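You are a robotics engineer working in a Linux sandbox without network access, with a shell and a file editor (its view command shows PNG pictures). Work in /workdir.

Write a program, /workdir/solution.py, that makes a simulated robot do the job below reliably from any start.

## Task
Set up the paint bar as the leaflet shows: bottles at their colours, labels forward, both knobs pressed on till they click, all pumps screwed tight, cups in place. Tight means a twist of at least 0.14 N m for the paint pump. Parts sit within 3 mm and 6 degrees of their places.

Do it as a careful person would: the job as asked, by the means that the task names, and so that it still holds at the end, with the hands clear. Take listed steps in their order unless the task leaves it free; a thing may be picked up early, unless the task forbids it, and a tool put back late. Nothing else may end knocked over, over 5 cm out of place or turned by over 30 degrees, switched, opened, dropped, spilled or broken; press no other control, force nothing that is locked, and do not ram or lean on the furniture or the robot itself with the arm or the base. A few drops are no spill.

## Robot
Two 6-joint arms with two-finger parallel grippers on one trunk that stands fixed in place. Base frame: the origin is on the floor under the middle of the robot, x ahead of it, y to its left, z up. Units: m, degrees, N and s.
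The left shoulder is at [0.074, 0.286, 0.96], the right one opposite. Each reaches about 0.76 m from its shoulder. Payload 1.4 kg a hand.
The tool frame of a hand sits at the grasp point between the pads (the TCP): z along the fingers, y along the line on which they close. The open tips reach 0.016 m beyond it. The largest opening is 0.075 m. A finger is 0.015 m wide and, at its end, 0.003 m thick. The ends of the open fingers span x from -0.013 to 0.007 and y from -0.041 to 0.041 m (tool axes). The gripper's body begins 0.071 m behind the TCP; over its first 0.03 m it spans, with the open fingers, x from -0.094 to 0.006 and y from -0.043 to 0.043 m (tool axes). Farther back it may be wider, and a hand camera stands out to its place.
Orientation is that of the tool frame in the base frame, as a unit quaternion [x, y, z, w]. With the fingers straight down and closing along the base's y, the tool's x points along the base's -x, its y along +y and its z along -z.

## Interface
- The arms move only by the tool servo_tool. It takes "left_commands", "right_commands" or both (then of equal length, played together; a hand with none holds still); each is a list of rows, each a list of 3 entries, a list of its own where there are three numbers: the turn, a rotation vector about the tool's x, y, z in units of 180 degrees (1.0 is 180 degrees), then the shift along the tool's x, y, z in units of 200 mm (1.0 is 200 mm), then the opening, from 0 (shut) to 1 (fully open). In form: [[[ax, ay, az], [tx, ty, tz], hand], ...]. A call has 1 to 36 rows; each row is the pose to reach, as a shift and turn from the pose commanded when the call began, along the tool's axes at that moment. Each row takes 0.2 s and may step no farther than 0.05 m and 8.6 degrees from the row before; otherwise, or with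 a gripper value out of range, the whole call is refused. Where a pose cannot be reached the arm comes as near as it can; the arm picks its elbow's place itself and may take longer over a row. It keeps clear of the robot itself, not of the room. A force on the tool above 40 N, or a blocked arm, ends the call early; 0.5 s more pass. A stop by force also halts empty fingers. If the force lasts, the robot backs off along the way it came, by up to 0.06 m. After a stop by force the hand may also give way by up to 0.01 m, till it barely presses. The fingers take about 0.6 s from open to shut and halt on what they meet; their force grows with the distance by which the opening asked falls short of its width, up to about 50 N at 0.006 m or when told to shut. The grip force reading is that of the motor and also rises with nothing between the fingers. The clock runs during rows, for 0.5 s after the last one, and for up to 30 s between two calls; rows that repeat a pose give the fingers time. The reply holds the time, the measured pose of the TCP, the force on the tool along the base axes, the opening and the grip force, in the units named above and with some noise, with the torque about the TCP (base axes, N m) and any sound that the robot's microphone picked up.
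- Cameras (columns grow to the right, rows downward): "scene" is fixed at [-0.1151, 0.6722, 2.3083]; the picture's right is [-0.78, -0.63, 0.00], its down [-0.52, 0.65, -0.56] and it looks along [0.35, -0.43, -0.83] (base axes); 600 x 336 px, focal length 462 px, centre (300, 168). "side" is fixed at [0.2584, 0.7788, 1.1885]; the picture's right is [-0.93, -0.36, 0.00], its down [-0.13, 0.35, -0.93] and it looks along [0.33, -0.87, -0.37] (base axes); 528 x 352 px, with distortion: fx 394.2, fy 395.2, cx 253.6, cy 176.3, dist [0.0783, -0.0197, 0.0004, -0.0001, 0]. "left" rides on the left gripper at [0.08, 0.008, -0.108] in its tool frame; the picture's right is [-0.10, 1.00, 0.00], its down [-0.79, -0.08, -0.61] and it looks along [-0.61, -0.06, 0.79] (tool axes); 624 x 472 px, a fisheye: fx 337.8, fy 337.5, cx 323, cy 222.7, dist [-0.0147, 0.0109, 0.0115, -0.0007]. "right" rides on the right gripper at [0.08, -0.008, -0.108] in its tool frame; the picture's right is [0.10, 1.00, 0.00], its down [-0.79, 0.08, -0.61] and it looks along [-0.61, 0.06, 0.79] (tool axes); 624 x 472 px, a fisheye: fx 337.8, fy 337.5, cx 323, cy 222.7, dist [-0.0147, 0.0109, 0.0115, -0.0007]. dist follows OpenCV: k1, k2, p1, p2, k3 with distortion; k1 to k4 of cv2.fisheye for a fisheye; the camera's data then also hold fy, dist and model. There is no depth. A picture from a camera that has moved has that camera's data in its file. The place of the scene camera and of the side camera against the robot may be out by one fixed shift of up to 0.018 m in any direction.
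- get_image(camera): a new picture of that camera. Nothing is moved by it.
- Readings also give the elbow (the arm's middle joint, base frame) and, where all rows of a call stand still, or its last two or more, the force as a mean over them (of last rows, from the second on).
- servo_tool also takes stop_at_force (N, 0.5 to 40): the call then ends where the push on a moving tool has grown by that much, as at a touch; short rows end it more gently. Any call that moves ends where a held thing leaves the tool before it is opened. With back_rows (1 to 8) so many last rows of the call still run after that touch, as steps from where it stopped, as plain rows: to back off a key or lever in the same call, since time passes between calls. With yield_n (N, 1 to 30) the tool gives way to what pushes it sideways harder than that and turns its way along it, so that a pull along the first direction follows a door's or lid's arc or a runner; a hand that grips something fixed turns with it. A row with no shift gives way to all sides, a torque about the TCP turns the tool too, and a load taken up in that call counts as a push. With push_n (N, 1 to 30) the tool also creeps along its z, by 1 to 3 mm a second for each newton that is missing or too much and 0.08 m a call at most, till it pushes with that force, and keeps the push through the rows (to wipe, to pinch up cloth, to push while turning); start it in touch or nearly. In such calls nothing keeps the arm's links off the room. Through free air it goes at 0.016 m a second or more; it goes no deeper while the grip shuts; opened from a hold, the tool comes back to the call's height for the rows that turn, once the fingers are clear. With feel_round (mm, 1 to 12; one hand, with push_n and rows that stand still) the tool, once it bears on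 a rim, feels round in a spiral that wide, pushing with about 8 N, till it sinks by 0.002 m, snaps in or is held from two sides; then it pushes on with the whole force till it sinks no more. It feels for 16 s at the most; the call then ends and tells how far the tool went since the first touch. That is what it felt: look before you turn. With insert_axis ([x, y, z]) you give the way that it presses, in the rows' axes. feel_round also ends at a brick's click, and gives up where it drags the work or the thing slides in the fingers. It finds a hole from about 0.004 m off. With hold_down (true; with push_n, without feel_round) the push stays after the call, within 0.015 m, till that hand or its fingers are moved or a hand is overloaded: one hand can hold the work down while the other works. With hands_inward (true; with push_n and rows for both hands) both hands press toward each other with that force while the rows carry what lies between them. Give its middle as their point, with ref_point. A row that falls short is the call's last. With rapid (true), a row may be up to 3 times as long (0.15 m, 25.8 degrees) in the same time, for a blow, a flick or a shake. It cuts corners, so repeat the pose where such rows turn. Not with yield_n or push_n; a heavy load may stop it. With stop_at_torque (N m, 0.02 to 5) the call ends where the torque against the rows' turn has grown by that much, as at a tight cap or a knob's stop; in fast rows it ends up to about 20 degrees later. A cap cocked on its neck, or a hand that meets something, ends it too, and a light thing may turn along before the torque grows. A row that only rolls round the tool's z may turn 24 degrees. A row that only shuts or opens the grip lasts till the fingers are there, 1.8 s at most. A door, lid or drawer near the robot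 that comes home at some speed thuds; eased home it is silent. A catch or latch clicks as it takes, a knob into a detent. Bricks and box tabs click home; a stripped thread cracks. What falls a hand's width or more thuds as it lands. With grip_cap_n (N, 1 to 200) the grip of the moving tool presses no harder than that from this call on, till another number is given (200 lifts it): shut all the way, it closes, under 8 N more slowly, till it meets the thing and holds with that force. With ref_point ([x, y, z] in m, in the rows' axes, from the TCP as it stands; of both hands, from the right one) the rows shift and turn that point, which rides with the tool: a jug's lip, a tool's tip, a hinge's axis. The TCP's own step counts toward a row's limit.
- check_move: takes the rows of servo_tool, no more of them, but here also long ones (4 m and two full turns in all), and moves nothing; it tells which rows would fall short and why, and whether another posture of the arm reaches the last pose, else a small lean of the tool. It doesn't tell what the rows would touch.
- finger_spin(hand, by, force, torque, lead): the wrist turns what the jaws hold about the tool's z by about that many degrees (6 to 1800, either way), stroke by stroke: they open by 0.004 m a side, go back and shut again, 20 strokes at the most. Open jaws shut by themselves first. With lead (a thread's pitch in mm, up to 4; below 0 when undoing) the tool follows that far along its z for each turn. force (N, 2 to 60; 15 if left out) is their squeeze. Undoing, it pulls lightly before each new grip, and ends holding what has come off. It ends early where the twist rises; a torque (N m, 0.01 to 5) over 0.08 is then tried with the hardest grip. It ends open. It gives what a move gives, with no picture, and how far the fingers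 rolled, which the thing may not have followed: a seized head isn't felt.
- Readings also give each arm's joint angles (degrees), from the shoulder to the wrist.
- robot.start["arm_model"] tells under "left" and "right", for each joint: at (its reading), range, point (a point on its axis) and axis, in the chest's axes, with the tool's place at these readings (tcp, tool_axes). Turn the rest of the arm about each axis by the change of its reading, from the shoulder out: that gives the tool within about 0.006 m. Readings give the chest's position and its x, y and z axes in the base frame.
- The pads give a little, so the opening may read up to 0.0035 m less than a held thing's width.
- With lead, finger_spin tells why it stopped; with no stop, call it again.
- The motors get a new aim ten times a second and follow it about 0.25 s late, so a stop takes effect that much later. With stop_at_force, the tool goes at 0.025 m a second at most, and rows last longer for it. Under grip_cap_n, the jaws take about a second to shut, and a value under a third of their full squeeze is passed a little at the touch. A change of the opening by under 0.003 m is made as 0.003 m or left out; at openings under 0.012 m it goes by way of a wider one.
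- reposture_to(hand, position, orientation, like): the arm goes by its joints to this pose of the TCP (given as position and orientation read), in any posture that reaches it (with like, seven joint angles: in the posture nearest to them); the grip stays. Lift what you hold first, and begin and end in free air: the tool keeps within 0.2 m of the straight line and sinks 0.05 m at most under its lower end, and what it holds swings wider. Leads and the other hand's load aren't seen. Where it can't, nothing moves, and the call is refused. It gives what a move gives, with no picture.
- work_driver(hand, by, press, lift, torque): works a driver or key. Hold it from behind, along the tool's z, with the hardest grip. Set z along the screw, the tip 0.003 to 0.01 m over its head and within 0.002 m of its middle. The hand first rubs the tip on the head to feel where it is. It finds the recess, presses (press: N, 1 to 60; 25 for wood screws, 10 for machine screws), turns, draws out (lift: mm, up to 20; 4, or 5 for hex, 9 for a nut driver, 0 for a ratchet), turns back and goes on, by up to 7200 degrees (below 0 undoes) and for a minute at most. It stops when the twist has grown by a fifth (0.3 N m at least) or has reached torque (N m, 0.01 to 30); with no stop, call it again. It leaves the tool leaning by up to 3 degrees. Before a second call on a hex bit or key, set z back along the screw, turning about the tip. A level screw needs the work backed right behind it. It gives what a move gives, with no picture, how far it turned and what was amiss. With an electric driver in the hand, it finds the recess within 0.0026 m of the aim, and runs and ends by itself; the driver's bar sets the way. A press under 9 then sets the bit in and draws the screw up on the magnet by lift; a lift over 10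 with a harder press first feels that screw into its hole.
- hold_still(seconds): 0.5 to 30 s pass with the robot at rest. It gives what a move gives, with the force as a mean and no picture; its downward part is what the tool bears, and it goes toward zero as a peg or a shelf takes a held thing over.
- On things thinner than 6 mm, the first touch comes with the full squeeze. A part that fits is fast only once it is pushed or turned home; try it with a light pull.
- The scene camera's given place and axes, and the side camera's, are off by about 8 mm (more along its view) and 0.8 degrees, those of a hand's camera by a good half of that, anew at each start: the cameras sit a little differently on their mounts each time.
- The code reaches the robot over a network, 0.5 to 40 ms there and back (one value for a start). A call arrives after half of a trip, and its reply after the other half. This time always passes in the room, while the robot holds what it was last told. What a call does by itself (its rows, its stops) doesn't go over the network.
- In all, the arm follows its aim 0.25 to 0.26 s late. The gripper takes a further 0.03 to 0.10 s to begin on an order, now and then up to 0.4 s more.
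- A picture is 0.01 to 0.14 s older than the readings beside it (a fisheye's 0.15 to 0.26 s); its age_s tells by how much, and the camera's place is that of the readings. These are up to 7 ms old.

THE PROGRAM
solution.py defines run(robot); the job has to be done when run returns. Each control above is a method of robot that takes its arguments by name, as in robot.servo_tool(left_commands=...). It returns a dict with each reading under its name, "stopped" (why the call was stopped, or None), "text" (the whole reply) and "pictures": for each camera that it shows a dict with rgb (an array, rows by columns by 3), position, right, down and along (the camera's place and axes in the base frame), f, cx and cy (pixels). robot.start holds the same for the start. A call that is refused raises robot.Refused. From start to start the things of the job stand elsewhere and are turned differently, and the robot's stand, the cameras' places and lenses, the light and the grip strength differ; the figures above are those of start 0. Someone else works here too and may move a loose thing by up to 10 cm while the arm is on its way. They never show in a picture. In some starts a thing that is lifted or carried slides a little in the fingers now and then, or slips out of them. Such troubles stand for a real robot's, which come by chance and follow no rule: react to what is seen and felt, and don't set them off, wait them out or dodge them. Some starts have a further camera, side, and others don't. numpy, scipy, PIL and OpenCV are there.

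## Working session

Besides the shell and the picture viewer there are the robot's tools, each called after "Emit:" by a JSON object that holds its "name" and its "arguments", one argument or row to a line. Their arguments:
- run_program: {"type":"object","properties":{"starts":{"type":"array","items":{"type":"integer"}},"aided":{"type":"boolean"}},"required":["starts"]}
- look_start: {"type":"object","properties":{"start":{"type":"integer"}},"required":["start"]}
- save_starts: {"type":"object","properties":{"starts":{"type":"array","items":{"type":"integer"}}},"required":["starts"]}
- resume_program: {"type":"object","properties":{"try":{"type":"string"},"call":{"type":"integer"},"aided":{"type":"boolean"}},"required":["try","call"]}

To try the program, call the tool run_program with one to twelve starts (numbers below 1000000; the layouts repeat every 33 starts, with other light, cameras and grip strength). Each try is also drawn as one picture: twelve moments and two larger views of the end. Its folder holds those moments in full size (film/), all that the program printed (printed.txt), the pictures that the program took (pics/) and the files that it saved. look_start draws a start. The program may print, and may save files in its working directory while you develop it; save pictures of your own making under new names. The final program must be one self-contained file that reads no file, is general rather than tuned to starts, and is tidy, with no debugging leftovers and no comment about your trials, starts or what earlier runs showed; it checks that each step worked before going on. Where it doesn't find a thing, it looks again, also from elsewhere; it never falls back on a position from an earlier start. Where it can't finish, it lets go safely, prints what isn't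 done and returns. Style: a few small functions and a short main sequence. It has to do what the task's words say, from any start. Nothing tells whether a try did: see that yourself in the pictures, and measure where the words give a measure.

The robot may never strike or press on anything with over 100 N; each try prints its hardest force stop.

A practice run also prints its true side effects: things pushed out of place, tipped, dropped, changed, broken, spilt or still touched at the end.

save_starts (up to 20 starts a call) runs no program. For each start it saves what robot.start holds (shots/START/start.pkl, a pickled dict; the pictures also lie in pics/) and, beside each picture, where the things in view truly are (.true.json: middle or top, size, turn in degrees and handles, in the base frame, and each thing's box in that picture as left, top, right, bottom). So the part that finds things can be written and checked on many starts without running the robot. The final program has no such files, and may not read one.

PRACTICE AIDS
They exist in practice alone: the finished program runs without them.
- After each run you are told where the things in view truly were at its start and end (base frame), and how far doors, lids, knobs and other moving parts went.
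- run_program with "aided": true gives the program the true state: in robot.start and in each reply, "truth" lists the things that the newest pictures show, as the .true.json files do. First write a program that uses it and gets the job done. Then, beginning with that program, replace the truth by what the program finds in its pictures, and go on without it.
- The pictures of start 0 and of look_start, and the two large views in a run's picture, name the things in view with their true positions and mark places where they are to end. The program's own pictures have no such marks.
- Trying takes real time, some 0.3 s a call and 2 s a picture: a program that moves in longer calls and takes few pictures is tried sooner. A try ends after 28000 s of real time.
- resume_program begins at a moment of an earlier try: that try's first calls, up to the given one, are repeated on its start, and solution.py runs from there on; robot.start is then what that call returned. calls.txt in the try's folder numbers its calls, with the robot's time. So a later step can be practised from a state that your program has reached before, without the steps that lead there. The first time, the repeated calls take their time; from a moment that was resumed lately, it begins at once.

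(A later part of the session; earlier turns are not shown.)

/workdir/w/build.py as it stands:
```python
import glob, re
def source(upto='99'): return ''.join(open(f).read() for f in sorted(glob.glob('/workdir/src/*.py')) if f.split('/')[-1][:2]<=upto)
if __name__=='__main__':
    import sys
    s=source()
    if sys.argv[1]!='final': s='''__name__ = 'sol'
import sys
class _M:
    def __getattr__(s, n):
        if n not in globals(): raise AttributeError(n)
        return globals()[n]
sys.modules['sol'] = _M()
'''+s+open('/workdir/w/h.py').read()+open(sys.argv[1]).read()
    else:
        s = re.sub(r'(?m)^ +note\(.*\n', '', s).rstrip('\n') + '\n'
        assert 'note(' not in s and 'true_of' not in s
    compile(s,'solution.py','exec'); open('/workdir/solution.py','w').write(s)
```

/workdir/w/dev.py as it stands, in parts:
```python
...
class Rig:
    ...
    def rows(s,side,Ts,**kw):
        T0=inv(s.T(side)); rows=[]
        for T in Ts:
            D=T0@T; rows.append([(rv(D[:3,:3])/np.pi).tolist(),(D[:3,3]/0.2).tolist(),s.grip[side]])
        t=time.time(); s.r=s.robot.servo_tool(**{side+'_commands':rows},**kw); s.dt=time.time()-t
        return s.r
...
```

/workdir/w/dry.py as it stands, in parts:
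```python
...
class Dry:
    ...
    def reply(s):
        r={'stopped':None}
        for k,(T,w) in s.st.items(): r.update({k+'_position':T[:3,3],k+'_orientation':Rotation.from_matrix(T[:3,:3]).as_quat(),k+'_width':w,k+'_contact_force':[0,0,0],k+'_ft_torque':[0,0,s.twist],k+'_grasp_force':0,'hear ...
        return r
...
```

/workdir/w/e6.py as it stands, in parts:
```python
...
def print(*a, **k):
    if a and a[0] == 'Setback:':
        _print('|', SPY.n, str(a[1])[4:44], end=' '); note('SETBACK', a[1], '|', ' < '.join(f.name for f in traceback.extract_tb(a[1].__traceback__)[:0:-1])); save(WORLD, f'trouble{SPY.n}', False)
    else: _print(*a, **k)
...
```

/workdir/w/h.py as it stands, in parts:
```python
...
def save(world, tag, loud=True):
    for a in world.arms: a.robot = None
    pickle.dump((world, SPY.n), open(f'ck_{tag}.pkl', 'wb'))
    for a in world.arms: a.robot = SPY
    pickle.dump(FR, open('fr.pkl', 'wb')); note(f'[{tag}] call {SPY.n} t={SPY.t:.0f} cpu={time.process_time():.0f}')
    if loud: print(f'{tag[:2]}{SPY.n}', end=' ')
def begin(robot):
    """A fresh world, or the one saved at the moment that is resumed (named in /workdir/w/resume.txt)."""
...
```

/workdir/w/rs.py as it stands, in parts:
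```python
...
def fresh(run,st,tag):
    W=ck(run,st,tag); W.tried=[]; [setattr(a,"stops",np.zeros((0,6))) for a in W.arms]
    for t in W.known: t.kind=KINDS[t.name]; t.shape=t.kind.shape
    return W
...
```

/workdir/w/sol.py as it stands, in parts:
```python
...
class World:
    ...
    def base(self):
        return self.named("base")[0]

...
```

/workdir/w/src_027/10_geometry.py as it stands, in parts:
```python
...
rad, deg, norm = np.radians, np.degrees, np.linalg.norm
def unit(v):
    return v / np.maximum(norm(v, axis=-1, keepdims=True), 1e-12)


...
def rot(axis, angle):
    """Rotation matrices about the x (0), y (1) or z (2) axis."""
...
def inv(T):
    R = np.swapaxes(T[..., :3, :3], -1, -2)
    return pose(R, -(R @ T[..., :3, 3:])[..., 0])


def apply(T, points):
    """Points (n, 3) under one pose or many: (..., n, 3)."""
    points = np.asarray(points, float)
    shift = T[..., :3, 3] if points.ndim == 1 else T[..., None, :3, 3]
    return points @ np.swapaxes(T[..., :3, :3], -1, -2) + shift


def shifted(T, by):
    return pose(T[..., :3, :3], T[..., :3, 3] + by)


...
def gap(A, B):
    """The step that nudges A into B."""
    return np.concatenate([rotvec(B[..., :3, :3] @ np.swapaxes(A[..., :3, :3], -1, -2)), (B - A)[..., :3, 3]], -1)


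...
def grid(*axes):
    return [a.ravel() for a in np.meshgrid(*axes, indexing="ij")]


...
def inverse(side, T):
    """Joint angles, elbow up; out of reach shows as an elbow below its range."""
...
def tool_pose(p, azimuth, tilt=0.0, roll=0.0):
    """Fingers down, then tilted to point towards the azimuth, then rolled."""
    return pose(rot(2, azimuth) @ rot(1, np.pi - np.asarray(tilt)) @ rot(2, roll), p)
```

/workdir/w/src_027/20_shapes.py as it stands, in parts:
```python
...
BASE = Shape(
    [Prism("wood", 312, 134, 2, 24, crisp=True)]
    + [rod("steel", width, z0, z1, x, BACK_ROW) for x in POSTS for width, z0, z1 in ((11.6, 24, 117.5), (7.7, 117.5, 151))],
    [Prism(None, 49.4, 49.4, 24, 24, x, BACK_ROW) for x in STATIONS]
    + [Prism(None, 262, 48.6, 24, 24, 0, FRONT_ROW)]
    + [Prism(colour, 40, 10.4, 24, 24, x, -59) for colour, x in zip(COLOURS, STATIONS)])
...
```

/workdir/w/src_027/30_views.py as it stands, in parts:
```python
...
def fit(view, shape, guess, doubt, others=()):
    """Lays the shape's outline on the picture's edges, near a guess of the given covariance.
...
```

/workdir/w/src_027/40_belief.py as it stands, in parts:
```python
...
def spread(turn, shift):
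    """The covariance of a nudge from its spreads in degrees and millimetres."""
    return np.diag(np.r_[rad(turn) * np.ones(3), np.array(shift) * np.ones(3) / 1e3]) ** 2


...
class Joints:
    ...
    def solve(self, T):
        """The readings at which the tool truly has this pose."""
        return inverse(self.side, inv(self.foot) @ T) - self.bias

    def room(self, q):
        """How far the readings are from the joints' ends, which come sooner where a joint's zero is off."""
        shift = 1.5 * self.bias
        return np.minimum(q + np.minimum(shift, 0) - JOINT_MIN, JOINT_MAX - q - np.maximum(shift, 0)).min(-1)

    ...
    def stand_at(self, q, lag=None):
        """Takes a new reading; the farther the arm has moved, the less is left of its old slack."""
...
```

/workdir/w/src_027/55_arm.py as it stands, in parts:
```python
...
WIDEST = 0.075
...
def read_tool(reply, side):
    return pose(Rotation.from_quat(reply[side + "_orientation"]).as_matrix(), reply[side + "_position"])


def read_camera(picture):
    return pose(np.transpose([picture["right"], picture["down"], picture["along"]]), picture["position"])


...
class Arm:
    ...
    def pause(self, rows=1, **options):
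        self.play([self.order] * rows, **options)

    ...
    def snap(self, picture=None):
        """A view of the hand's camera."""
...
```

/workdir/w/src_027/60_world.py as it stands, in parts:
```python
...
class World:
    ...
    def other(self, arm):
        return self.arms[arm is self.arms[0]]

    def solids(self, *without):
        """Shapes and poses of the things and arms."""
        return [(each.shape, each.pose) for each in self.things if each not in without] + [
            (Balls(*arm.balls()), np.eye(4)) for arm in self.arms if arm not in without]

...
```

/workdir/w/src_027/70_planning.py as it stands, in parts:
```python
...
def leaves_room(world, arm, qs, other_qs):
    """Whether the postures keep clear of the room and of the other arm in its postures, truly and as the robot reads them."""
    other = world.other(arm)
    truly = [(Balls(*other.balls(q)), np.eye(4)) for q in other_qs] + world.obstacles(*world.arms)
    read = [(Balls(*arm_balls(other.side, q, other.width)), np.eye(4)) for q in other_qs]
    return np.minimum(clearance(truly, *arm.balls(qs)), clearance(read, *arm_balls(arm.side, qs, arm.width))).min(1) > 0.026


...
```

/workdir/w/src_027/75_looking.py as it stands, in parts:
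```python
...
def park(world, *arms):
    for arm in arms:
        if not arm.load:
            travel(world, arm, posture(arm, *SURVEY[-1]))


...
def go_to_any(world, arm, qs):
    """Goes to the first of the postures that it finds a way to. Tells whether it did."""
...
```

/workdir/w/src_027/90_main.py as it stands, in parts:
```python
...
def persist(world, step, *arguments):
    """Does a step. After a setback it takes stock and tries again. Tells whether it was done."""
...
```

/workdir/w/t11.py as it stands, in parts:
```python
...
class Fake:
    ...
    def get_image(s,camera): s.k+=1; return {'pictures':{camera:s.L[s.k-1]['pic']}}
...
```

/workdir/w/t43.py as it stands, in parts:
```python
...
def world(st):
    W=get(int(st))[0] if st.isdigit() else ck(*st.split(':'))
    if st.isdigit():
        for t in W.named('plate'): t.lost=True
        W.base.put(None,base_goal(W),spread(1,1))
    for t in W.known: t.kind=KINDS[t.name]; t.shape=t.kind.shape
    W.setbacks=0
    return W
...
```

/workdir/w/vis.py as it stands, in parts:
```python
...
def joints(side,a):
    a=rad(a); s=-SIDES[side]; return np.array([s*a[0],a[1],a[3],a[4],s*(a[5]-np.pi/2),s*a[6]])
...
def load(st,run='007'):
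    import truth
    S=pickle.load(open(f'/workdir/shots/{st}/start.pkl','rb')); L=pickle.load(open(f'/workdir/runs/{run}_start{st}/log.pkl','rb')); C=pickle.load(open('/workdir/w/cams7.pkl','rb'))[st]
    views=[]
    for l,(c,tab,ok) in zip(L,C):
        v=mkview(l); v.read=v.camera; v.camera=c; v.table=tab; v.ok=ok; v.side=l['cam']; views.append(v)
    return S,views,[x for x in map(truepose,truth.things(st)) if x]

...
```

```bash
cd /workdir/w; cat > e7.py <<'EOF'
def run(robot):
    global WORLD
    WORLD = world = begin(robot)
    persist(world, survey); save(world, 'survey')
    arm, out, rng = world.arms[0], [], np.random.default_rng(1)
    points = apply(world.base.pose, BASE.skin)
    azimuth, tilt, roll, distance = grid(rad(np.arange(0, 360, 15)), rad([0, 20, 40, 60]), rad(np.arange(-90, 91, 30)), (0.24, 0.3))
    tools = tool_pose(np.zeros(3), azimuth, tilt, roll)
    sights = tools[:, :3, :3] @ unit(np.array([-0.25, 0, 1]))
    eyes = points.mean(0) - distance[:, None] * sights
    qs = arm.joints.solve(shifted(tools, eyes - apply(tools, arm.camera.local[:3, 3])))
    qs = qs[arm.joints.room(qs) > rad(3)]
    qs = qs[leaves_room(world, arm, qs, [world.other(arm).joints.q])]
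    chosen = [qs[qs[:, 2].argmin()]]
    while len(chosen) < 45:
        chosen.append(qs[cdist(qs * (1, 1, 2.5, 1, 2, 0.5), np.array(chosen) * (1, 1, 2.5, 1, 2, 0.5)).min(1).argmax()])
    while chosen:
        q = chosen.pop(int(np.argmin([norm(c - arm.joints.q) for c in chosen])))
        try:
            if not go_to_any(world, arm, [q]): continue
            arm.pause(2); reply = {k: v for k, v in arm.reply.items() if k.startswith('left')}
            picture = arm.robot.get_image(camera='left')['pictures']['left']
            out.append((q, reply, picture))
        except Trouble as t:
            print(deg(q), t)
    pickle.dump((out, SPY.truth), open('probe.pkl', 'wb')); park(world, arm); print(len(out))
EOF
cd ..; python w/build.py w/e7.py
```

```text
(no output)
```

Emit:
{"name": "run_program", "arguments": {
  "starts": [103],
  "aided": true
}}

```text
start 103: the program ran to its end; ended at 252 s after 205 calls; force stops 0; side effects: none; picture: runs/029_start103/film.png
truly, at the start (base frame, m): paint bar base middle [0.576, 0.02, 0.816], turned -88.0 degrees; white paint bottle middle [0.625, 0.325, 0.814], turned -85.0 degrees; portion cup middle [0.48, 0.424, 0.762], turned -151.0 degrees; yellow paint bottle middle [0.535, 0.325, 0.814], turned -94.0 degrees; portion cup middle [0.466, 0.322, 0.762], turned 21.0 degrees; red paint bottle middle [0.723, 0.358, 0.808], turned 98.0 degrees; portion cup middle [0.39, 0.413, 0.762], turned -90.0 degrees; blue paint bottle middle [0.563, 0.442, 0.814], turned -42.0 degrees; portion cup middle [0.361, 0.326, 0.762], turned 119.0 degrees; neck plate middle [0.511, -0.198, 0.758], turned 0.0 degrees; cup rail middle [0.51, 0.237, 0.754], turned 0.0 degrees; paint pump middle [0.404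, -0.391, 0.761], turned 148.0 degrees; paint pump middle [0.497, -0.307, 0.761], turned -3.0 degrees; paint pump middle [0.548, -0.392, 0.761], turned 91.0 degrees; paint pump middle [0.713, -0.345, 0.755], turned -17.0 degrees; post knob middle [0.387, -0.247, 0.755], turned -119.0 degrees
truly, at the end (base frame, m): paint bar base middle [0.576, 0.02, 0.816], turned -88.0 degrees; white paint bottle middle [0.625, 0.325, 0.814], turned -85.0 degrees; portion cup middle [0.48, 0.424, 0.762], turned -151.0 degrees; yellow paint bottle middle [0.535, 0.325, 0.814], turned -94.0 degrees; portion cup middle [0.466, 0.322, 0.762], turned 21.0 degrees; red paint bottle middle [0.723, 0.358, 0.808], turned 98.0 degrees; portion cup middle [0.39, 0.413, 0.762], turned -90.0 degrees; blue paint bottle middle [0.563, 0.442, 0.814], turned -42.0 degrees; portion cup middle [0.361, 0.326, 0.762], turned 119.0 degrees; neck plate middle [0.511, -0.198, 0.758], turned 0.0 degrees; cup rail middle [0.51, 0.237, 0.754], turned 0.0 degrees; paint pump middle [0.404, -0.391, 0.761], turned 148.0 degrees; paint pump middle [0.497, -0.307, 0.761], turned -3.0 degrees; paint pump middle [0.548, -0.392, 0.761], turned 91.0 degrees; paint pump middle [0.713, -0.345, 0.755], turned -17.0 degrees; post knob middle [0.387, -0.247, 0.755], turned -119.0 degrees
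su66 [-19.7  60.1  27.5  65.8   8.1 -64.2] the left arm was stopped in row 1 (left hand): the arm was blocked; the commanded pose is now the measured one
44
```

```bash
cd /workdir/w; cat > t105.py <<'EOF'
from rs import *
np.set_printoptions(linewidth=220,suppress=True,precision=1)
W=fresh(29,103,'survey'); arm=W.arms[0]; out,truth=pickle.load(open('../runs/029_start103/probe.pkl','rb')); rows=[]
for q,r,p in out:
    T=read_tool(r,'left'); qm=inverse('left',T); arm.joints.stand_at(qm); arm.width=WIDEST; v=arm.snap(p); B=W.base.pose
    lever=np.eye(6); lever[3:,:3]=np.cross(np.eye(3),B[:3,3]-v.camera[:3,3]).T
    f=fit(v,BASE,B,lever@spread(1.5,7)@lever.T,W.solids(W.base,*W.arms)); C=B@inv(f.pose)@v.camera; g=gap(v.camera,C); Z=rot(2,-qm[0])
    a=np.array(r['left_joint angles']); rows.append((qm,a,T,C,f.support,f.count,read_camera(p),v.camera,g,Z))
rows.sort(key=lambda r:r[0][2])
for qm,a,T,C,s,n,c,_,g,Z in rows: print(deg(qm).round(),a,'%.2f/%d'%(s,n),Z@deg(g[:3]),Z@(1e3*g[3:]),'%.1f'%(1e3*norm(gap(c,T@arm.mount)[3:])))
pickle.dump(rows,open('/tmp/probe_rows.pkl','wb')); print(deg(arm.joints.errors))
EOF
python t105.py
```

```text
[ -48.   51.   37.   71.  -41. -103.] [ 48.2  50.9   0.   36.6  71.1 130.7 102.6] 0.64/271 [-0.4  0.7 -0.2] [-2.9 -0.2 -6.9] 0.9
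[ -31.   52.   38.   66.  -15. -102.] [ 30.5  52.1   0.   38.4  66.  105.  101.6] 0.65/227 [-0.6 -0.2 -0.2] [-6.9  1.3 -3.9] 0.9
[-11.  52.  39.  69.  39. 108.] [  10.8   51.7    0.    39.2   69.2   51.1 -108.4] 0.10/330 [0.2 1.9 0.4] [-1.7 -0.8  3.3] 2.7
[ -7.  53.  41.  61.  36. -26.] [ 7.  53.   0.  41.3 60.6 53.5 25.8] 0.60/353 [ 0.1  2.6 -0.1] [-11.9  -1.2 -12.6] 1.2
[-36.  52.  43.  57.  -3.  56.] [ 36.2  51.9   0.   42.6  57.3  92.6 -56.1] 0.63/254 [ 0.1 -0.  -0.3] [-4.8  1.1 -5.3] 2.0
[-59.  57.  45.  63. -61. -83.] [ 58.6  57.2   0.   45.4  63.4 151.3  83.3] 0.57/334 [-0.2  0.8 -0.1] [-0.3  3.1 -5.3] 0.9
[-50.  57.  48.  47. -36.  33.] [ 50.2  56.6   0.   48.3  46.4 126.3 -33.1] 0.64/225 [-0.1  0.3 -0.3] [-0.2  3.2 -5.2] 2.1
[-28.  48.  48.  61.  14. 107.] [  28.1   48.2    0.    48.1   61.5   75.6 -107.2] 0.64/295 [ 0.  -0.4 -0. ] [-4.4  0.3 -4.3] 2.5
[-35.  37.  57.  57.  -2.  87.] [ 35.5  37.    0.   57.3  57.3  92.1 -86.6] 0.68/261 [ 0.  -0.  -0.3] [ 1.1  0.2 -3.9] 2.4
[-25.  43.  59.  50.  -4. -97.] [24.8 42.8  0.  59.2 49.8 93.7 97.4] 0.66/218 [-0.3  0.3 -0.3] [-0.6  1.5 -4. ] 1.4
[-46.  39.  62.  48. -35. -52.] [ 46.2  38.7   0.   61.6  47.7 124.7  51.5] 0.55/303 [-0.2  0.6 -0.3] [ 2.6  2.3 -1.9] 1.0
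[-42.  41.  68.  31. -26.  -3.] [ 42.2  40.8   0.   67.8  30.7 115.5   3.1] 0.59/225 [ 0.2  0.3 -0.3] [ 3.   2.  -2.2] 1.7
[-18.  40.  69.  31.  25.   6.] [18.1 40.1  0.  68.6 31.  64.7 -6.5] 0.56/290 [ 0.3 -0.2 -0.1] [ 1.7  0.3 -2.1] 1.9
[ -51.   46.   72.   36.  -60. -100.] [ 51.5  46.1   0.   71.6  36.5 150.   99.7] 0.62/252 [-0.3  0.8 -0.1] [ 2.6  2.8 -5.2] 0.9
[  2.  48.  73.  31.  58. -22.] [-2.1 47.7  0.  72.7 31.  32.3 22.3] 0.56/324 [ 0.2  0.2 -0. ] [ 2.1 -1.7 -0.3] 1.9
[-14.  32.  74.  45.  34.  87.] [ 13.5  32.    0.   73.6  44.7  55.7 -86.8] 0.57/283 [ 0.1 -0.5  0. ] [ 1.7  0.  -0.5] 2.5
[-62.  44.  83.  22. -58.  27.] [ 62.1  43.8   0.   83.1  21.9 147.9 -26.9] 0.63/234 [ 0.2  0.5 -0.4] [ 3.7  4.  -5.4] 2.4
[ -45.   27.   84.   38.  -34. -111.] [ 44.6  26.6   0.   83.5  38.2 123.7 110.9] 0.63/253 [-0.4  0.2 -0.4] [ 2.5  1.3 -2.1] 0.9
[-39.  32.  85.  17. -15.  13.] [ 38.8  32.3   0.   85.2  16.7 105.1 -13.3] 0.53/268 [-0.  -0.1 -0.4] [ 4.2  2.7 -4.1] 2.0
[-18.  31.  88.  28.  32. 111.] [  18.5   30.7    0.    88.1   28.4   57.9 -111.5] 0.60/327 [ 0.2 -0.3 -0. ] [ 3.7 -0.1 -0.1] 2.9
[-14.  32.  91.  12.  19. -64.] [14.5 31.7  0.  90.7 12.5 70.6 63.9] 0.68/186 [ 0.2 -0.2 -0.2] [ 4.2  0.5 -1.1] 1.2
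[-57.  32.  92.  19. -56. -55.] [ 57.2  32.2   0.   91.7  19.1 145.8  54.8] 0.57/373 [ 0.   0.4 -0.5] [ 3.4  2.8 -3.6] 1.5
[-29.  27.  93.  13.  10.  44.] [ 28.9  26.7   0.   93.3  13.   79.6 -44.2] 0.59/244 [ 0.2 -0.2  0. ] [ 4.2  1.2 -1.6] 2.2
[-34.  25.  96.  15. -20. -85.] [ 33.6  25.2   0.   95.7  14.6 110.4  85.3] 0.58/216 [-0.3  0.1 -0.2] [ 4.1  1.9 -1.6] 0.8
[-23.  15. 101.  15.   5. -53.] [ 22.7  15.2   0.  101.1  15.3  85.   53.4] 0.62/283 [ 0.1 -0.2 -0.1] [ 4.7  0.3 -0.7] 1.5
[ -2.  27. 108.  -5.  48. -20.] [  2.1  26.8   0.  107.7  -4.7  42.4  20.1] 0.55/285 [ 0.3 -0.1  0.2] [ 4.7 -2.  -2.2] 2.0
[ -56.   23.  108.   10.  -55. -114.] [ 56.3  23.4   0.  108.   10.  145.  114.3] 0.59/271 [-0.2  0.5 -0.5] [ 3.9  2.1 -4.6] 1.1
[-38.  22. 109.   1.  -5.  85.] [ 38.2  21.8   0.  109.3   0.8  94.8 -85.2] 0.64/277 [-0.  -0.4 -0.3] [ 4.8  2.  -3.4] 2.7
[-10.  30. 110.  -3.  52. 109.] [   9.8   29.7    0.   109.6   -2.9   38.1 -109.1] 0.50/297 [-0.2 -0.3  0.2] [ 4.9 -0.  -1.7] 2.8
[-46.  26. 110. -16. -38. -26.] [ 45.9  26.2   0.  110.  -15.8 128.4  25.5] 0.55/316 [ 0.1  0.2 -0.4] [ 5.4  3.9 -2.2] 1.4
[ -30.   11.  110.   11.   -9. -100.] [ 29.8  10.7   0.  110.5  11.4  99.1 100.2] 0.61/253 [-0.2 -0.2 -0.4] [ 3.6  1.3 -1.1] 1.3
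[-26.   9. 115.  10.  11. 106.] [  26.4    8.9    0.   114.6    9.9   78.4 -106.1] 0.64/316 [-0.1 -0.8 -0.1] [ 4.   1.  -1.4] 2.9
[-59.  28. 116. -14. -49.  52.] [ 59.3  27.6   0.  115.7 -14.3 138.6 -52.4] 0.63/263 [ 0.2  0.2 -0.3] [ 5.   3.9 -4.9] 2.7
[-39.  20. 121. -28. -20. -11.] [ 38.7  19.5   0.  121.2 -28.  110.2  11.1] 0.54/289 [ 0.2 -0.1 -0.2] [ 6.7  2.8 -2.3] 1.9
[-21.  20. 121. -27.  21.  14.] [ 20.9  19.7   0.  121.5 -27.3  68.9 -13.7] 0.55/291 [ 0.2 -0.5  0.2] [ 5.6 -0.1 -3.1] 2.3
[-17.  22. 126. -28.  37.  86.] [ 17.1  22.2   0.  126.2 -28.1  53.4 -86.3] 0.59/292 [-0.1 -0.5  0.2] [ 5.5  0.3 -1.9] 2.7
[-48.  12. 131. -22. -40. -88.] [ 48.2  11.9   0.  130.8 -21.9 130.3  87.6] 0.58/272 [-0.1  0.3 -0.4] [ 5.3  2.3 -3.4] 1.6
[-38.  21. 131. -41.  -7.  57.] [ 38.5  20.6   0.  131.5 -41.2  96.8 -57. ] 0.59/236 [ 0.3 -0.2 -0.1] [ 5.7  2.2 -2.4] 2.9
[ -6.  17. 131. -31.  34. -68.] [  6.1  16.8   0.  131.6 -31.3  56.4  67.6] 0.61/239 [ 0.3 -0.4 -0. ] [ 5.7 -1.  -2.7] 1.9
[-52.  17. 137. -36. -31.  71.] [ 51.9  16.6   0.  136.7 -36.4 121.3 -71.2] 0.67/261 [ 0.1 -0.1 -0.3] [ 5.6  3.2 -4.9] 3.2
[-25.   5. 137. -31.   5. -26.] [ 24.6   4.8   0.  137.4 -30.6  85.3  25.9] 0.60/300 [ 0.1 -0.3 -0.1] [ 6.8  1.2 -3. ] 1.8
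[-34.   8. 146. -41. -16. -99.] [ 33.9   7.8   0.  145.9 -41.1 106.1  98.9] 0.60/236 [-0.1 -0.1 -0.4] [ 5.4  2.5 -4. ] 2.0
[-21.   9. 147. -44.  21. 104.] [  21.     9.4    0.   147.3  -43.5   69.1 -103.7] 0.61/322 [-0.1 -0.5 -0.1] [ 5.5  1.1 -3.5] 3.3
[-38.  10. 147. -46.  -7.  87.] [ 38.3  10.5   0.  147.3 -45.7  97.3 -87.2] 0.63/303 [ 0.  -0.4 -0.2] [ 5.5  1.9 -4.7] 2.9
[ 0.3  0.1  0.4  6.6  1.  -0.9  0.  -0.   0.2  0.5 -0.   0.   0.  -0.  -0.  -0.  -0.   0. ]
```

```bash
cd /workdir/w; python - <<'EOF'
import numpy as np
R=np.load('/tmp/looks.npy'); R=R[(R[:,5]>25)]
key=np.c_[R[:,0],R[:,1],R[:,3],np.round(R[:,9:15]/6)]; first=np.r_[True,(np.diff(key[np.lexsort((R[:,2],R[:,3],R[:,1],R[:,0]))],axis=0)!=0).any(1)]
R=R[np.lexsort((R[:,2],R[:,3],R[:,1],R[:,0]))][first]
for lo,hi in ((0,2),(2,4),(4,5.5),(5.5,9)):
    s=''
    for a,b in ((20,38),(38,46),(46,55),(55,70),(70,160)):
        S=R[(abs(R[:,18])>=lo)&(abs(R[:,18])<hi)&(R[:,11]>=a)&(R[:,11]<b)]
        s+=' | q3 %d-%d n=%d mean %.1f p90 %.0f'%(a,b,len(S),S[:,7].mean() if len(S) else 0,np.percentile(S[:,7],90) if len(S) else 0)
    print('d4',lo,hi,s)
u={}
for r in R: u[(int(r[1])%33,int(r[3]))]=r[18:21].round(1)
print(sorted(round(abs(v[0]),1) for v in u.values())[-14:],len(u)); print(sorted(round(abs(v[1]),1) for v in u.values())[-6:]); print(sorted(round(abs(v[2]),1) for v in u.values())[-6:])
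EOF
```

```text
d4 0 2  | q3 20-38 n=7 mean 1.7 p90 2 | q3 38-46 n=31 mean 1.0 p90 2 | q3 46-55 n=241 mean 1.1 p90 2 | q3 55-70 n=829 mean 1.0 p90 2 | q3 70-160 n=1969 mean 1.1 p90 2
d4 2 4  | q3 20-38 n=1 mean 2.0 p90 2 | q3 38-46 n=16 mean 1.2 p90 2 | q3 46-55 n=81 mean 1.0 p90 2 | q3 55-70 n=374 mean 1.0 p90 2 | q3 70-160 n=829 mean 1.1 p90 2
d4 4 5.5  | q3 20-38 n=0 mean 0.0 p90 0 | q3 38-46 n=3 mean 3.0 p90 4 | q3 46-55 n=7 mean 1.1 p90 1 | q3 55-70 n=51 mean 1.1 p90 2 | q3 70-160 n=106 mean 1.3 p90 3
d4 5.5 9  | q3 20-38 n=2 mean 9.0 p90 9 | q3 38-46 n=1 mean 2.0 p90 2 | q3 46-55 n=9 mean 2.4 p90 5 | q3 55-70 n=30 mean 1.0 p90 2 | q3 70-160 n=126 mean 1.6 p90 3
[np.float64(2.9), np.float64(3.0), np.float64(3.0), np.float64(3.0), np.float64(3.0), np.float64(3.1), np.float64(3.4), np.float64(3.6), np.float64(3.7), np.float64(3.9), np.float64(4.2), np.float64(4.7), np.float64(7.0), np.float64(7.6)] 62
[np.float64(2.2), np.float64(2.3), np.float64(2.3), np.float64(2.3), np.float64(2.3), np.float64(2.4)]
[np.float64(4.4), np.float64(4.6), np.float64(4.7), np.float64(4.9), np.float64(5.4), np.float64(7.1)]
```

```bash
cd /workdir; ls; wc -l src/*; python w/build.py final; df -h /workdir | tail -1
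```

```text
pics
runs
shots
solution.py
src
start0
w
    13 src/00_head.py
   151 src/10_geometry.py
    39 src/15_paints.py
   164 src/20_shapes.py
    82 src/22_body.py
    35 src/25_kinds.py
   144 src/30_views.py
   120 src/40_belief.py
   126 src/50_finding.py
   193 src/55_arm.py
   290 src/60_world.py
    75 src/65_grips.py
    18 src/68_seats.py
   270 src/70_planning.py
   117 src/75_looking.py
   496 src/80_handling.py
    81 src/90_main.py
  2414 total
/dev/vda        252G   32G   50G  39% /
```

```bash
cd /workdir; cat src/70_planning.py src/75_looking.py
```

```text
# ---------------------------------------------------------------- planning

Plan = namedtuple("Plan", "cost arm grip place")
NO_PLAN = Plan(np.inf, None, None, None)


def strain(arm, qs):
    """A cost for coming near the joints' ends, and for leaning far out."""
    room = arm.joints.room(qs)
    return np.where(room > rad(3), 0.12 / np.maximum(room, 0.01) + 2 * np.maximum(qs[..., 1] - rad(48), 0), np.inf)


def tightness(arm, solids, qs, widths):
    """A cost for coming near the solids; the finger tips may come nearest. The narrowest ways are a last resort."""
    centres, radii = arm.balls(qs, widths)
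    allowance = np.minimum(0.002 + 0.11 * norm(centres[..., :1, :] - centres, axis=-1), 0.018)
    allowance[..., len(FINGER_BALLS):2 * len(FINGER_BALLS)] = allowance[..., :len(FINGER_BALLS)]
    share = (clearance(solids, centres, radii) / allowance).min(-1)
    return np.where(share > 0.15, 1 / np.clip(share, 0.15, 2) + 5 * (share < 0.4), np.inf)


def rate(world, arm, thing, places, grips, lift, enough=150):
    """What it costs to take or put the thing at each place with each grip: (places, grips). The lift is a height or a shift.
    The likeliest grips are rated first, till enough good ones are found."""
    tools, solids, lift = places[:, None] @ grips["pose"], world.obstacles(thing, *world.arms), lift if np.ndim(lift) else UP * lift
    widths = np.stack([grips[key] for key in ("opening", "opening", "width", "width")], 1)

    def postures(pairs):
        T = tools[tuple(pairs.T)]
        return arm.joints.solve(np.stack([T, T @ BACK_OFF, shifted(T, lift), shifted(T, lift / 2)], 1))

    outermost = hand_balls(grips["opening"])[:, OUTERMOST]
    lowest = ((outermost[..., :3] * tools[..., None, 2, :3]).sum(-1) - outermost[..., 3]).min(-1) + tools[..., 2, 3]
    pairs = np.argwhere((lowest > TABLE) & (arm.joints.room(arm.joints.solve(tools)) > 0))
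    qs, (strains, rated) = postures(pairs), np.full((2, len(places), len(grips)), np.inf)
    strains[tuple(pairs.T)] = strain(arm, qs).max(-1) + np.where(abs(qs - qs[:, :1]).max((-1, -2)) < 1, 0, np.inf)
    pairs = np.stack(np.broadcast_arrays(np.arange(len(places)), np.argsort(strains + grips["cost"], 1).T), -1).reshape(-1, 2)
    pairs = pairs[np.isfinite(strains[tuple(pairs.T)])]
    for _ in range(20):
        part, pairs = np.split(pairs[(rated < 6).sum(1)[pairs[:, 0]] < max(enough / len(places), 4)], [300])
        if len(part):
            rated[tuple(part.T)] = strains[tuple(part.T)] + tightness(arm, solids, postures(part), widths[part[:, 1]]).max(-1)
    return rated


def pick_lift(thing):
    """The shift by which a thing is first raised: a pump that hangs or leans is drawn out along its tube."""
    if thing.name == "pump" and lean(thing.pose) < 1:
        return 0.125 * thing.pose[:3, 2]
    return UP * (0.01 if thing.name in ("pump", "knob") else 0.03)


def own_costs(world, grips):
    """After a setback chance has a say, so that the same grip is not tried over and over."""
    return grips["cost"] + 0.7 * min(world.setbacks, 3) * world.rng.random(len(grips))


def taking_costs(world, arm, thing, grips):
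    """Grips cost more if they swing the thing down onto the table, or are like those already tried in this step."""
    taken = as_taken(grips)
    swung = thing.pose @ taken["pose"] @ inv(grips["pose"])
    sunk = TABLE - (swung[:, 2, :3] @ thing.shape.skin[::7].T).min(1) - swung[:, 2, 3]
    tried = sum(norm((thing.pose @ grips["pose"] - tool)[:, :3] * (1, 1, 1, 20), axis=(1, 2)) < 0.7 for tool in world.tried)
    return rate(world, arm, thing, thing.pose[None], taken, pick_lift(thing))[0] + own_costs(world, grips) + 150 * sunk.clip(0) + 2.5 * tried


def ways_to_lay(thing, strict):
    """How a thing may be put down. One that lies keeps the same side up.
    A pump lies with its spout aside, but unless this is strict, it may be laid so that it rolls over."""
    roll = np.arctan2(thing.pose[2, 1], -thing.pose[2, 0])
    if thing.name == "pump":
        return lying(0) @ at(yaw=rad([-61, 61, np.sign(roll) * np.clip(abs(deg(roll)), 61, 120)] if strict else np.arange(61, 300, 17)))
    if lean(thing.pose) < 0.5:
        return np.array([group[0] for group in thing.kind.rests])
    rolls = at(yaw=[np.round(roll / rad(90)) * rad(90) if thing.name in COLOURS else roll]) if lean(thing.pose) < 2.5 else turns(4)
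    return np.concatenate([group[0] @ rolls for group in thing.kind.rests + thing.kind.fallen[:1]])


def free_places(world, thing, keep_out=(), strict=True, count=1500, tries=15000):
    """Random poses in which the thing could rest on the table or a tray, well clear of the others."""
    rng, shape, middle, rests = world.rng, thing.shape, world.base.pose[1, 3], ways_to_lay(thing, strict)
    yaws = np.where(rng.random(tries) < 0.25, rng.choice((0, np.pi), tries), rng.uniform(-np.pi, np.pi, tries))
    places = at(world.edge + rng.uniform(0.04, 0.32, tries), middle + rng.uniform(-0.5, 0.5, tries), 0, yaws) @ rng.choice(rests, tries)
    skins = apply(places, shape.skin[::1 + len(shape.skin) // 40])
    floors = world.floor(np.concatenate([skins + (x, y, 0) for x, y in ((0.012, 0.012), (-0.012, -0.012))], 1))
    level = (np.ptp(floors, axis=1) == 0) & (skins[..., 0].min(1) > world.edge + 0.02) & (abs(skins[..., 1] - middle).max(1) < 0.52)
    places = shifted(places[level], np.outer(floors[level, 0] - apply(places[level], shape.skin)[..., 2].min(1), UP))
    solids = world.solids(thing, *world.arms, *world.named("left tray", "right tray"))
    return places[clearance([*solids, *keep_out], apply(places, shape.skin[::1 + len(shape.skin) // 60])).min(1) > 0.018][:count]


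def best_of(costs, count):
    return np.argsort(costs)[:min(count, np.isfinite(costs).sum())]


def assorted(world, costs, count):
    """So many of the cheaper choices, but not all alike."""
    return best_of(costs + np.where(costs > np.sort(costs)[:count // 3].max(), world.rng.uniform(0, 2.5, len(costs)), 0), count)


def plans(world, thing, places, lift, final):
    """The best way to bring the thing to each of the places in one go."""
    found = [Plan(np.inf, None, None, place) for place in places]
    for arm in world.arms:
        grips = GRIPS[thing.name][GRIPS[thing.name]["final"] >= final]
        taking = taking_costs(world, arm, thing, grips)
        if len(some := assorted(world, taking, 150 if final else 45)):
            costs = rate(world, arm, thing, places, grips[some], lift) + taking[some]
            found = [Plan(row.min(), arm, grips[some[row.argmin()]], old.place) if row.min() < old.cost else old
                     for row, old in zip(costs, found)]
    return found


def prospects(world, thing, places, goals, lift, final):
    """What it would cost to bring the thing to a goal from each of the places. A poor place counts by how like a good one it is."""
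    onward, grips = np.full(len(places), 20.0), GRIPS[thing.name][GRIPS[thing.name]["final"] >= final]
    for arm in world.arms:
        putting = rate(world, arm, thing, goals, grips, lift, 1500).min(0) + grips["cost"]
        if len(some := assorted(world, putting, 300)) > 2:
            onward = np.minimum(onward, np.sort(rate(world, arm, thing, places, grips[some], 0.03) + putting[some], 1)[:, 2])
    poses = (places[:, :3] * (1, 0, 3, 10)).reshape(len(places), -1)
    return np.minimum(onward, (onward + 6 + cdist(poses, poses)).min(1))


def plan_move(world, thing, seats, lift, fair):
    """The best way to bring the thing to one of its seats or, if that costs more than is fair, to a place from
    which it can get there. Tells also whether it is the former."""
    direct = min(plans(world, thing, seats, lift, True), key=lambda plan: plan.cost)
    if direct.cost < fair:
        return direct, True
    free = free_places(world, thing)
    steps = sorted(plans(world, thing, free, 0.03, False), key=lambda plan: (not plan.arm, plan.cost > 7))
    steps = steps[:240] + steps[240:][-80:]
    if not any(plan.arm for plan in steps):
        return direct, True
    places, standing = np.array([plan.place for plan in steps]), free[lean(free) < 0.5]
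    totals = prospects(world, thing, places, seats[::1 + len(seats) // 12], lift, True)
    if thing.name in TOPPLING and lean(thing.pose) > 0.5 and len(standing):
        totals = np.minimum(totals, 3 + prospects(world, thing, places, standing[:40], 0.03, False))
    totals += [max(plan.cost / 2, 1.5 * plan.cost - 7) for plan in steps]
    return (direct, True) if direct.cost < totals.min() + 1 else (steps[totals.argmin()], False)


def plan_stroke(world, thing, grips, way, lift):
    """The grip with which the thing can be moved farthest along a way from where it is, and that part of the way."""
    best = NO_PLAN
    for arm in world.arms:
        some = grips[assorted(world, rate(world, arm, thing, thing.pose[None], grips, lift)[0] + grips["cost"], 60)]
        shut = some.copy()
        shut["opening"] = some["width"]
        ending, passing = (rate(world, arm, thing, way, each, 0.01, np.inf) for each in (some, shut))
        passing[1:][abs(np.diff(arm.joints.solve(way[:, None] @ some["pose"]), axis=0)).max(-1) > 0.4] = np.inf
        fits = np.logical_and.accumulate(passing < 4) & (ending < 4)
        costs = np.where(fits, np.arange(len(way))[::-1, None] + own_costs(world, some) + ending + ending[0], np.inf)[1:]
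        if costs.size and costs.min() < best.cost:
            last, grip = np.unravel_index(costs.argmin(), costs.shape)
            best = Plan(costs.min(), arm, some[grip], way[:last + 2])
    return best


class Router:
    """Finds a way for an arm between two postures, by straight legs between a few stops; with a load, in the given grip."""

    def __init__(self, world, arm, ends, load, grip):
        self.arm, self.rng, self.solids = arm, world.rng, world.obstacles(arm, load)
        self.ends, self.edge, self.load, self.grip = np.array(ends), world.edge, load, grip
        self.level = load and load.name not in ("knob", "pump") and lean(self.carried(self.ends)).max() < 0.5
        self.end_centres, radii = self.balls(self.ends)
        self.end_room = clearance(self.solids, self.end_centres, radii)

    def carried(self, qs):
        return self.arm.joints.place(qs) @ inv(self.grip["pose"])

    def upright(self, qs):
        """The nearest joint readings at which the load does not lean."""
        axis = self.carried(qs)[..., :3, 2]
        turn = unit(np.cross(axis, UP)) * np.arccos(np.clip(axis[..., 2:], -1, 1))
        return self.arm.joints.solve(nudged(self.arm.joints.place(qs), np.concatenate([turn, 0 * turn], -1)))

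    def balls(self, qs):
        if not self.load:
            return self.arm.balls(qs)
        (centres, radii), skin = self.arm.balls(qs, self.grip["width"]), self.load.shape.skin[::1 + len(self.load.shape.skin) // 90]
        return np.concatenate([centres, apply(self.carried(qs), skin)], 1), np.r_[radii, 0 * skin[:, 0]]

    def free(self, qs):
        """Whether the postures keep a margin, which may shrink towards what the two ends have."""
        centres, radii = self.balls(qs)
        near_ends = np.minimum(0.7 * self.end_room, self.end_room - 0.002) + 7 * self.margin * norm(centres[:, None] - self.end_centres, axis=-1)
        fits = (clearance(self.solids, centres, radii) > np.minimum(near_ends.min(1), self.margin)).all(1)
        return fits & (self.arm.joints.room(qs) > min(rad(1), self.arm.joints.room(self.ends).min() - 0.01))

    def leg(self, a, b):
        path = np.linspace(a, b, int(abs(b - a) @ (30, 30, 22, 14, 10, 8)) + 3)
        if self.level:
            level, shares = self.upright(path), np.linspace(0, 1, len(path))[:, None]
            path = level + (1 - shares) * (a - level[0]) + shares * (b - level[-1])
        if abs(np.diff(path, axis=0)).max() < 0.25 and self.free(path[::4]).all() and self.free(path).all():
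            return path[1:]

    def stops(self, count):
        """The two ends, postures raised and drawn back from them, such postures at random in between, and the arm's last stops."""
        def raised(qs, up, back):
            tools = self.arm.joints.place(qs)
            inward = unit((shoulder(self.arm.side) - tools[:, :3, 3]) * (1, 1, 0))
            return shifted(tools, UP * up + inward * back)

        near = [raised(self.ends, up, back) for up in (0.04, 0.08, 0.13) for back in (0, up / 2)]
        near += [self.arm.joints.place(self.ends) @ at(z=-back) for back in (0.04, 0.09)]
        near += [shifted(raised(self.ends, 0.015, 0), aside) for aside in self.rng.normal(size=(count // 12, 3)) * (0.06, 0.06, 0)]
        shares, scatter, up, back = self.rng.uniform((-0.3, 0.02, -0.05, -0.05), (1.3, 0.6, 0.28, 0.15), (count, 1, 4)).transpose(2, 0, 1)
        drawn = self.ends[0] + shares.clip(0, 1) * (self.ends[1] - self.ends[0]) + self.rng.normal(size=(count, 6)) * scatter ** 2
        qs = np.r_[self.arm.joints.solve(np.concatenate([*near, raised(drawn, up.clip(0), back.clip(0))])), self.arm.stops]
        qs = self.upright(qs) if self.level else qs
        return np.r_[self.ends, qs[self.free(qs)]]

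    def risks(self, qs):
        """A load is best carried low, and over the table."""
        if not self.load:
            return np.zeros(len(qs))
        x, _, z = apply(self.carried(qs), self.load.shape.centre).T
        return 10 * (z - z[:2].min()).clip(0) + 40 * (self.edge + 0.04 - x).clip(0)

    def route(self):
        for count, self.margin, power in ((30, 0.022, 1.1), (120, 0.018, 1.4), (180, 0.011, 2), (360, 0.006, 2)):
            stops, legs = self.stops(max(count, 120) if self.load else count), {}
            lengths = cdist(*[stops * (3, 3, 2, 1.5, 1, 1)] * 2) ** power * (1 + np.add.outer(*[self.risks(stops)] * 2)) + 0.6
            for _ in range(4 * max(count, len(stops))):
                before, way = dijkstra(lengths, indices=1, return_predecessors=True)[1], [0]
                while before[way[-1]] >= 0:
                    way.append(before[way[-1]])
                pairs = list(zip(way, way[1:]))
                for pair in pairs:
                    if pair not in legs:
                        legs[pair] = self.leg(*stops[list(pair)])
                    if legs[pair] is None:
                        lengths[pair] = np.inf
                        lengths[[k for k in pair if k > 1]] *= 1.04
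                        lengths = np.maximum(lengths, lengths.T)
                        break
                else:
                    if pairs:
                        self.arm.stops = np.r_[stops[way[1:-1]], self.arm.stops][:12]
                        return [legs[pair] for pair in pairs]
                    break


def leaves_room(world, arm, qs, other_qs):
    """Whether the postures keep clear of the room and of the other arm in its postures, truly and as the robot reads them."""
    other = world.other(arm)
    truly = [(Balls(*other.balls(q)), np.eye(4)) for q in other_qs] + world.obstacles(*world.arms)
    read = [(Balls(*arm_balls(other.side, q, other.width)), np.eye(4)) for q in other_qs]
    return np.minimum(clearance(truly, *arm.balls(qs)), clearance(read, *arm_balls(arm.side, qs, arm.width))).min(1) > 0.026


def viewpoints(world, arm, points, solids, liking, other_qs):
    """Joint readings from which the arm's camera sees the points well, the best first.
    liking(sights, distances) gives a cost for the directions and lengths of the lines of sight."""
    azimuth, tilt, roll, distance = grid(rad(np.arange(0, 360, 20)), rad([0, 20, 40, 60]), rad(np.arange(-90, 91, 45)), (0.17, 0.22, 0.28, 0.36))
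    tools = tool_pose(np.zeros(3), azimuth, tilt, roll)
    sights = tools[:, :3, :3] @ unit(np.array([-0.25, 0, 1]))
    eyes = points.mean(0) - distance[:, None] * sights
    qs = arm.joints.solve(shifted(tools, eyes - apply(tools, arm.camera.local[:3, 3])))
    costs = 0.3 * strain(arm, qs) + liking(sights, distance) + 0.05 * norm(qs - arm.joints.q, axis=1)
    some = best_of(costs, 400)
    some = some[leaves_room(world, arm, qs[some], [world.other(arm).joints.q, *other_qs])][:40]
    hidden = np.array([1 - unhidden(eyes[k], points, solids).mean() for k in some])
    return qs[some[np.argsort(costs[some] + 4 * hidden)]]


# ---------------------------------------------------------------- getting about and looking

# Postures from which the hands' cameras survey the table: azimuth, reach, height, tilt, roll. The last is for rest.
SURVEY = ((10, 0.27, 1.03, 14, -10), (-20, 0.27, 1.03, 14, 10), (-50, 0.27, 1.03, 14, -35), (-50, 0.4, 1.04, 25, -10),
          (-20, 0.4, 1.04, 25, -35), (10, 0.4, 1.04, 25, 25), (40, 0.4, 1.04, 25, 55), (40, 0.27, 1.03, 14, 20))


def posture(arm, azimuth, reach, height, tilt, roll):
    azimuth, roll = SIDES[arm.side] * rad([azimuth, roll])
    p = shoulder(arm.side) * (1, 1, 0) + (reach * np.cos(azimuth), reach * np.sin(azimuth), height)
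    return inverse(arm.side, tool_pose(p, azimuth, rad(tilt), roll))


def travel(world, arm, goal):
    if abs(goal - arm.joints.q).max() < 0.02:
        return
    legs = Router(world, arm, (arm.joints.q, goal), arm.load, arm.load and arm.as_held()).route()
    if legs is None:
        raise NoWay(f"the {arm.side} arm finds no free way")
    for leg in legs:
        arm.follow(leg)


def park(world, *arms):
    for arm in arms:
        if not arm.load:
            travel(world, arm, posture(arm, *SURVEY[-1]))


def set_fingers(world, arm, opening):
    """Opens or shuts the empty fingers, away from anything that they might touch."""
    if abs(opening - arm.opening) > 0.001:
        widths = np.linspace(arm.width, opening, 5)
        if clearance(world.obstacles(arm), *arm.balls(np.tile(arm.joints.q, (5, 1)), widths)).min() < 0.01:
            park(world, arm)
        arm.grip(opening)


def tour(world, arm):
    """Views of the table from the survey's postures, each time somewhat others."""
    set_fingers(world, arm, WIDEST)
    views = []
    for stop in SURVEY:
        varied = posture(arm, *stop + world.rng.uniform((-12, -0.02, -0.04, 0, -25), (12, 0.08, 0, 9, 25)))
        usual = not world.base or arm.joints.room(varied) < 0.05 or clearance(world.obstacles(arm), *arm.balls(varied)).min() < 0.02
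        if go_to_any(world, arm, [posture(arm, *stop)] if usual else [varied, posture(arm, *stop)]):
            views.append(world.snap(arm))
    park(world, arm)
    return views


def survey(world):
    """Looks the table over and finds the things that are not known. Where one is missing, it looks at the likeliest places from close by."""
    free = [arm for arm in world.arms if not arm.load]
    park(world, *free)
    views = [view for arm in world.arms for view in (tour(world, arm) if arm in free else [world.snap(arm)])]
    world.find_all(views)
    for _ in range(3):
        if not world.leads:
            return
        for points in world.leads[:6]:
            arm = free[-1] if points[0, 1] < 0 else free[0]
            side = unit(world.rng.normal(size=3) * 0.3 - UP)
            go_to_see(world, arm, points, world.solids(*world.arms), lambda sights, distances: 6 * distances - 2 * sights @ side)
            views.append(world.snap(arm))
            park(world, arm)
        world.find_all(views)


def go_to_any(world, arm, qs):
    """Goes to the first of the postures that it finds a way to. Tells whether it did."""
    for q in qs:
        try:
            travel(world, arm, q)
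            return True
        except NoWay:
            continue
    return False


def go_to_see(world, arm, points, solids, liking, other_qs=()):
    go_to_any(world, arm, viewpoints(world, arm, points, solids, liking, other_qs)[:3])


def examine(world, thing):
    """Looks at a thing from close by, from further sides while it is not clear which way round it lies."""
    arm = world.arms[int(thing.middle[1] < 0)]
    park(world, world.other(arm))
    earlier = np.zeros((1, 3))
    for _ in range(4):
        faces = thing.doubtful_faces

        def liking(sights, distances):
            return 6 * distances + np.maximum(sights @ earlier.T - 0.6, 0).max(1) * 5 + (3 * (sights @ faces.T).min(1) if len(faces) else 0)

        go_to_see(world, arm, apply(thing.pose, thing.shape.skin), world.solids(thing, *world.arms), liking)
        proved = thing in world.look(arm, thing)
        thing.orient()
        earlier = np.r_[earlier, [unit(thing.middle - arm.camera.pose[:3, 3])]]
        if proved and not len(thing.doubtful_faces):
            return


def watch(world, arm, points, tools, earlier):
    """Brings the other arm's camera to where it sees these points across the first one's line of sight and
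    across the earlier ones, and leaves the first arm room for these poses."""
    watcher, eyes = world.other(arm), np.array([arm.camera.pose[:3, 3], *earlier])
    taken = unit((points.mean(0) - eyes) * (1, 1, 0.3))

    def liking(sights, distances):
        return 5 * distances + abs(sights @ taken.T) @ np.r_[0.8, np.full(len(earlier), 2)] + 3 * abs(sights[:, 2] + 0.7)

    set_fingers(world, watcher, WIDEST)
    go_to_see(world, watcher, points, world.solids(watcher, arm.load, world.base), liking, arm.joints.solve(tools))
    return watcher.camera.pose[:3, 3]
```

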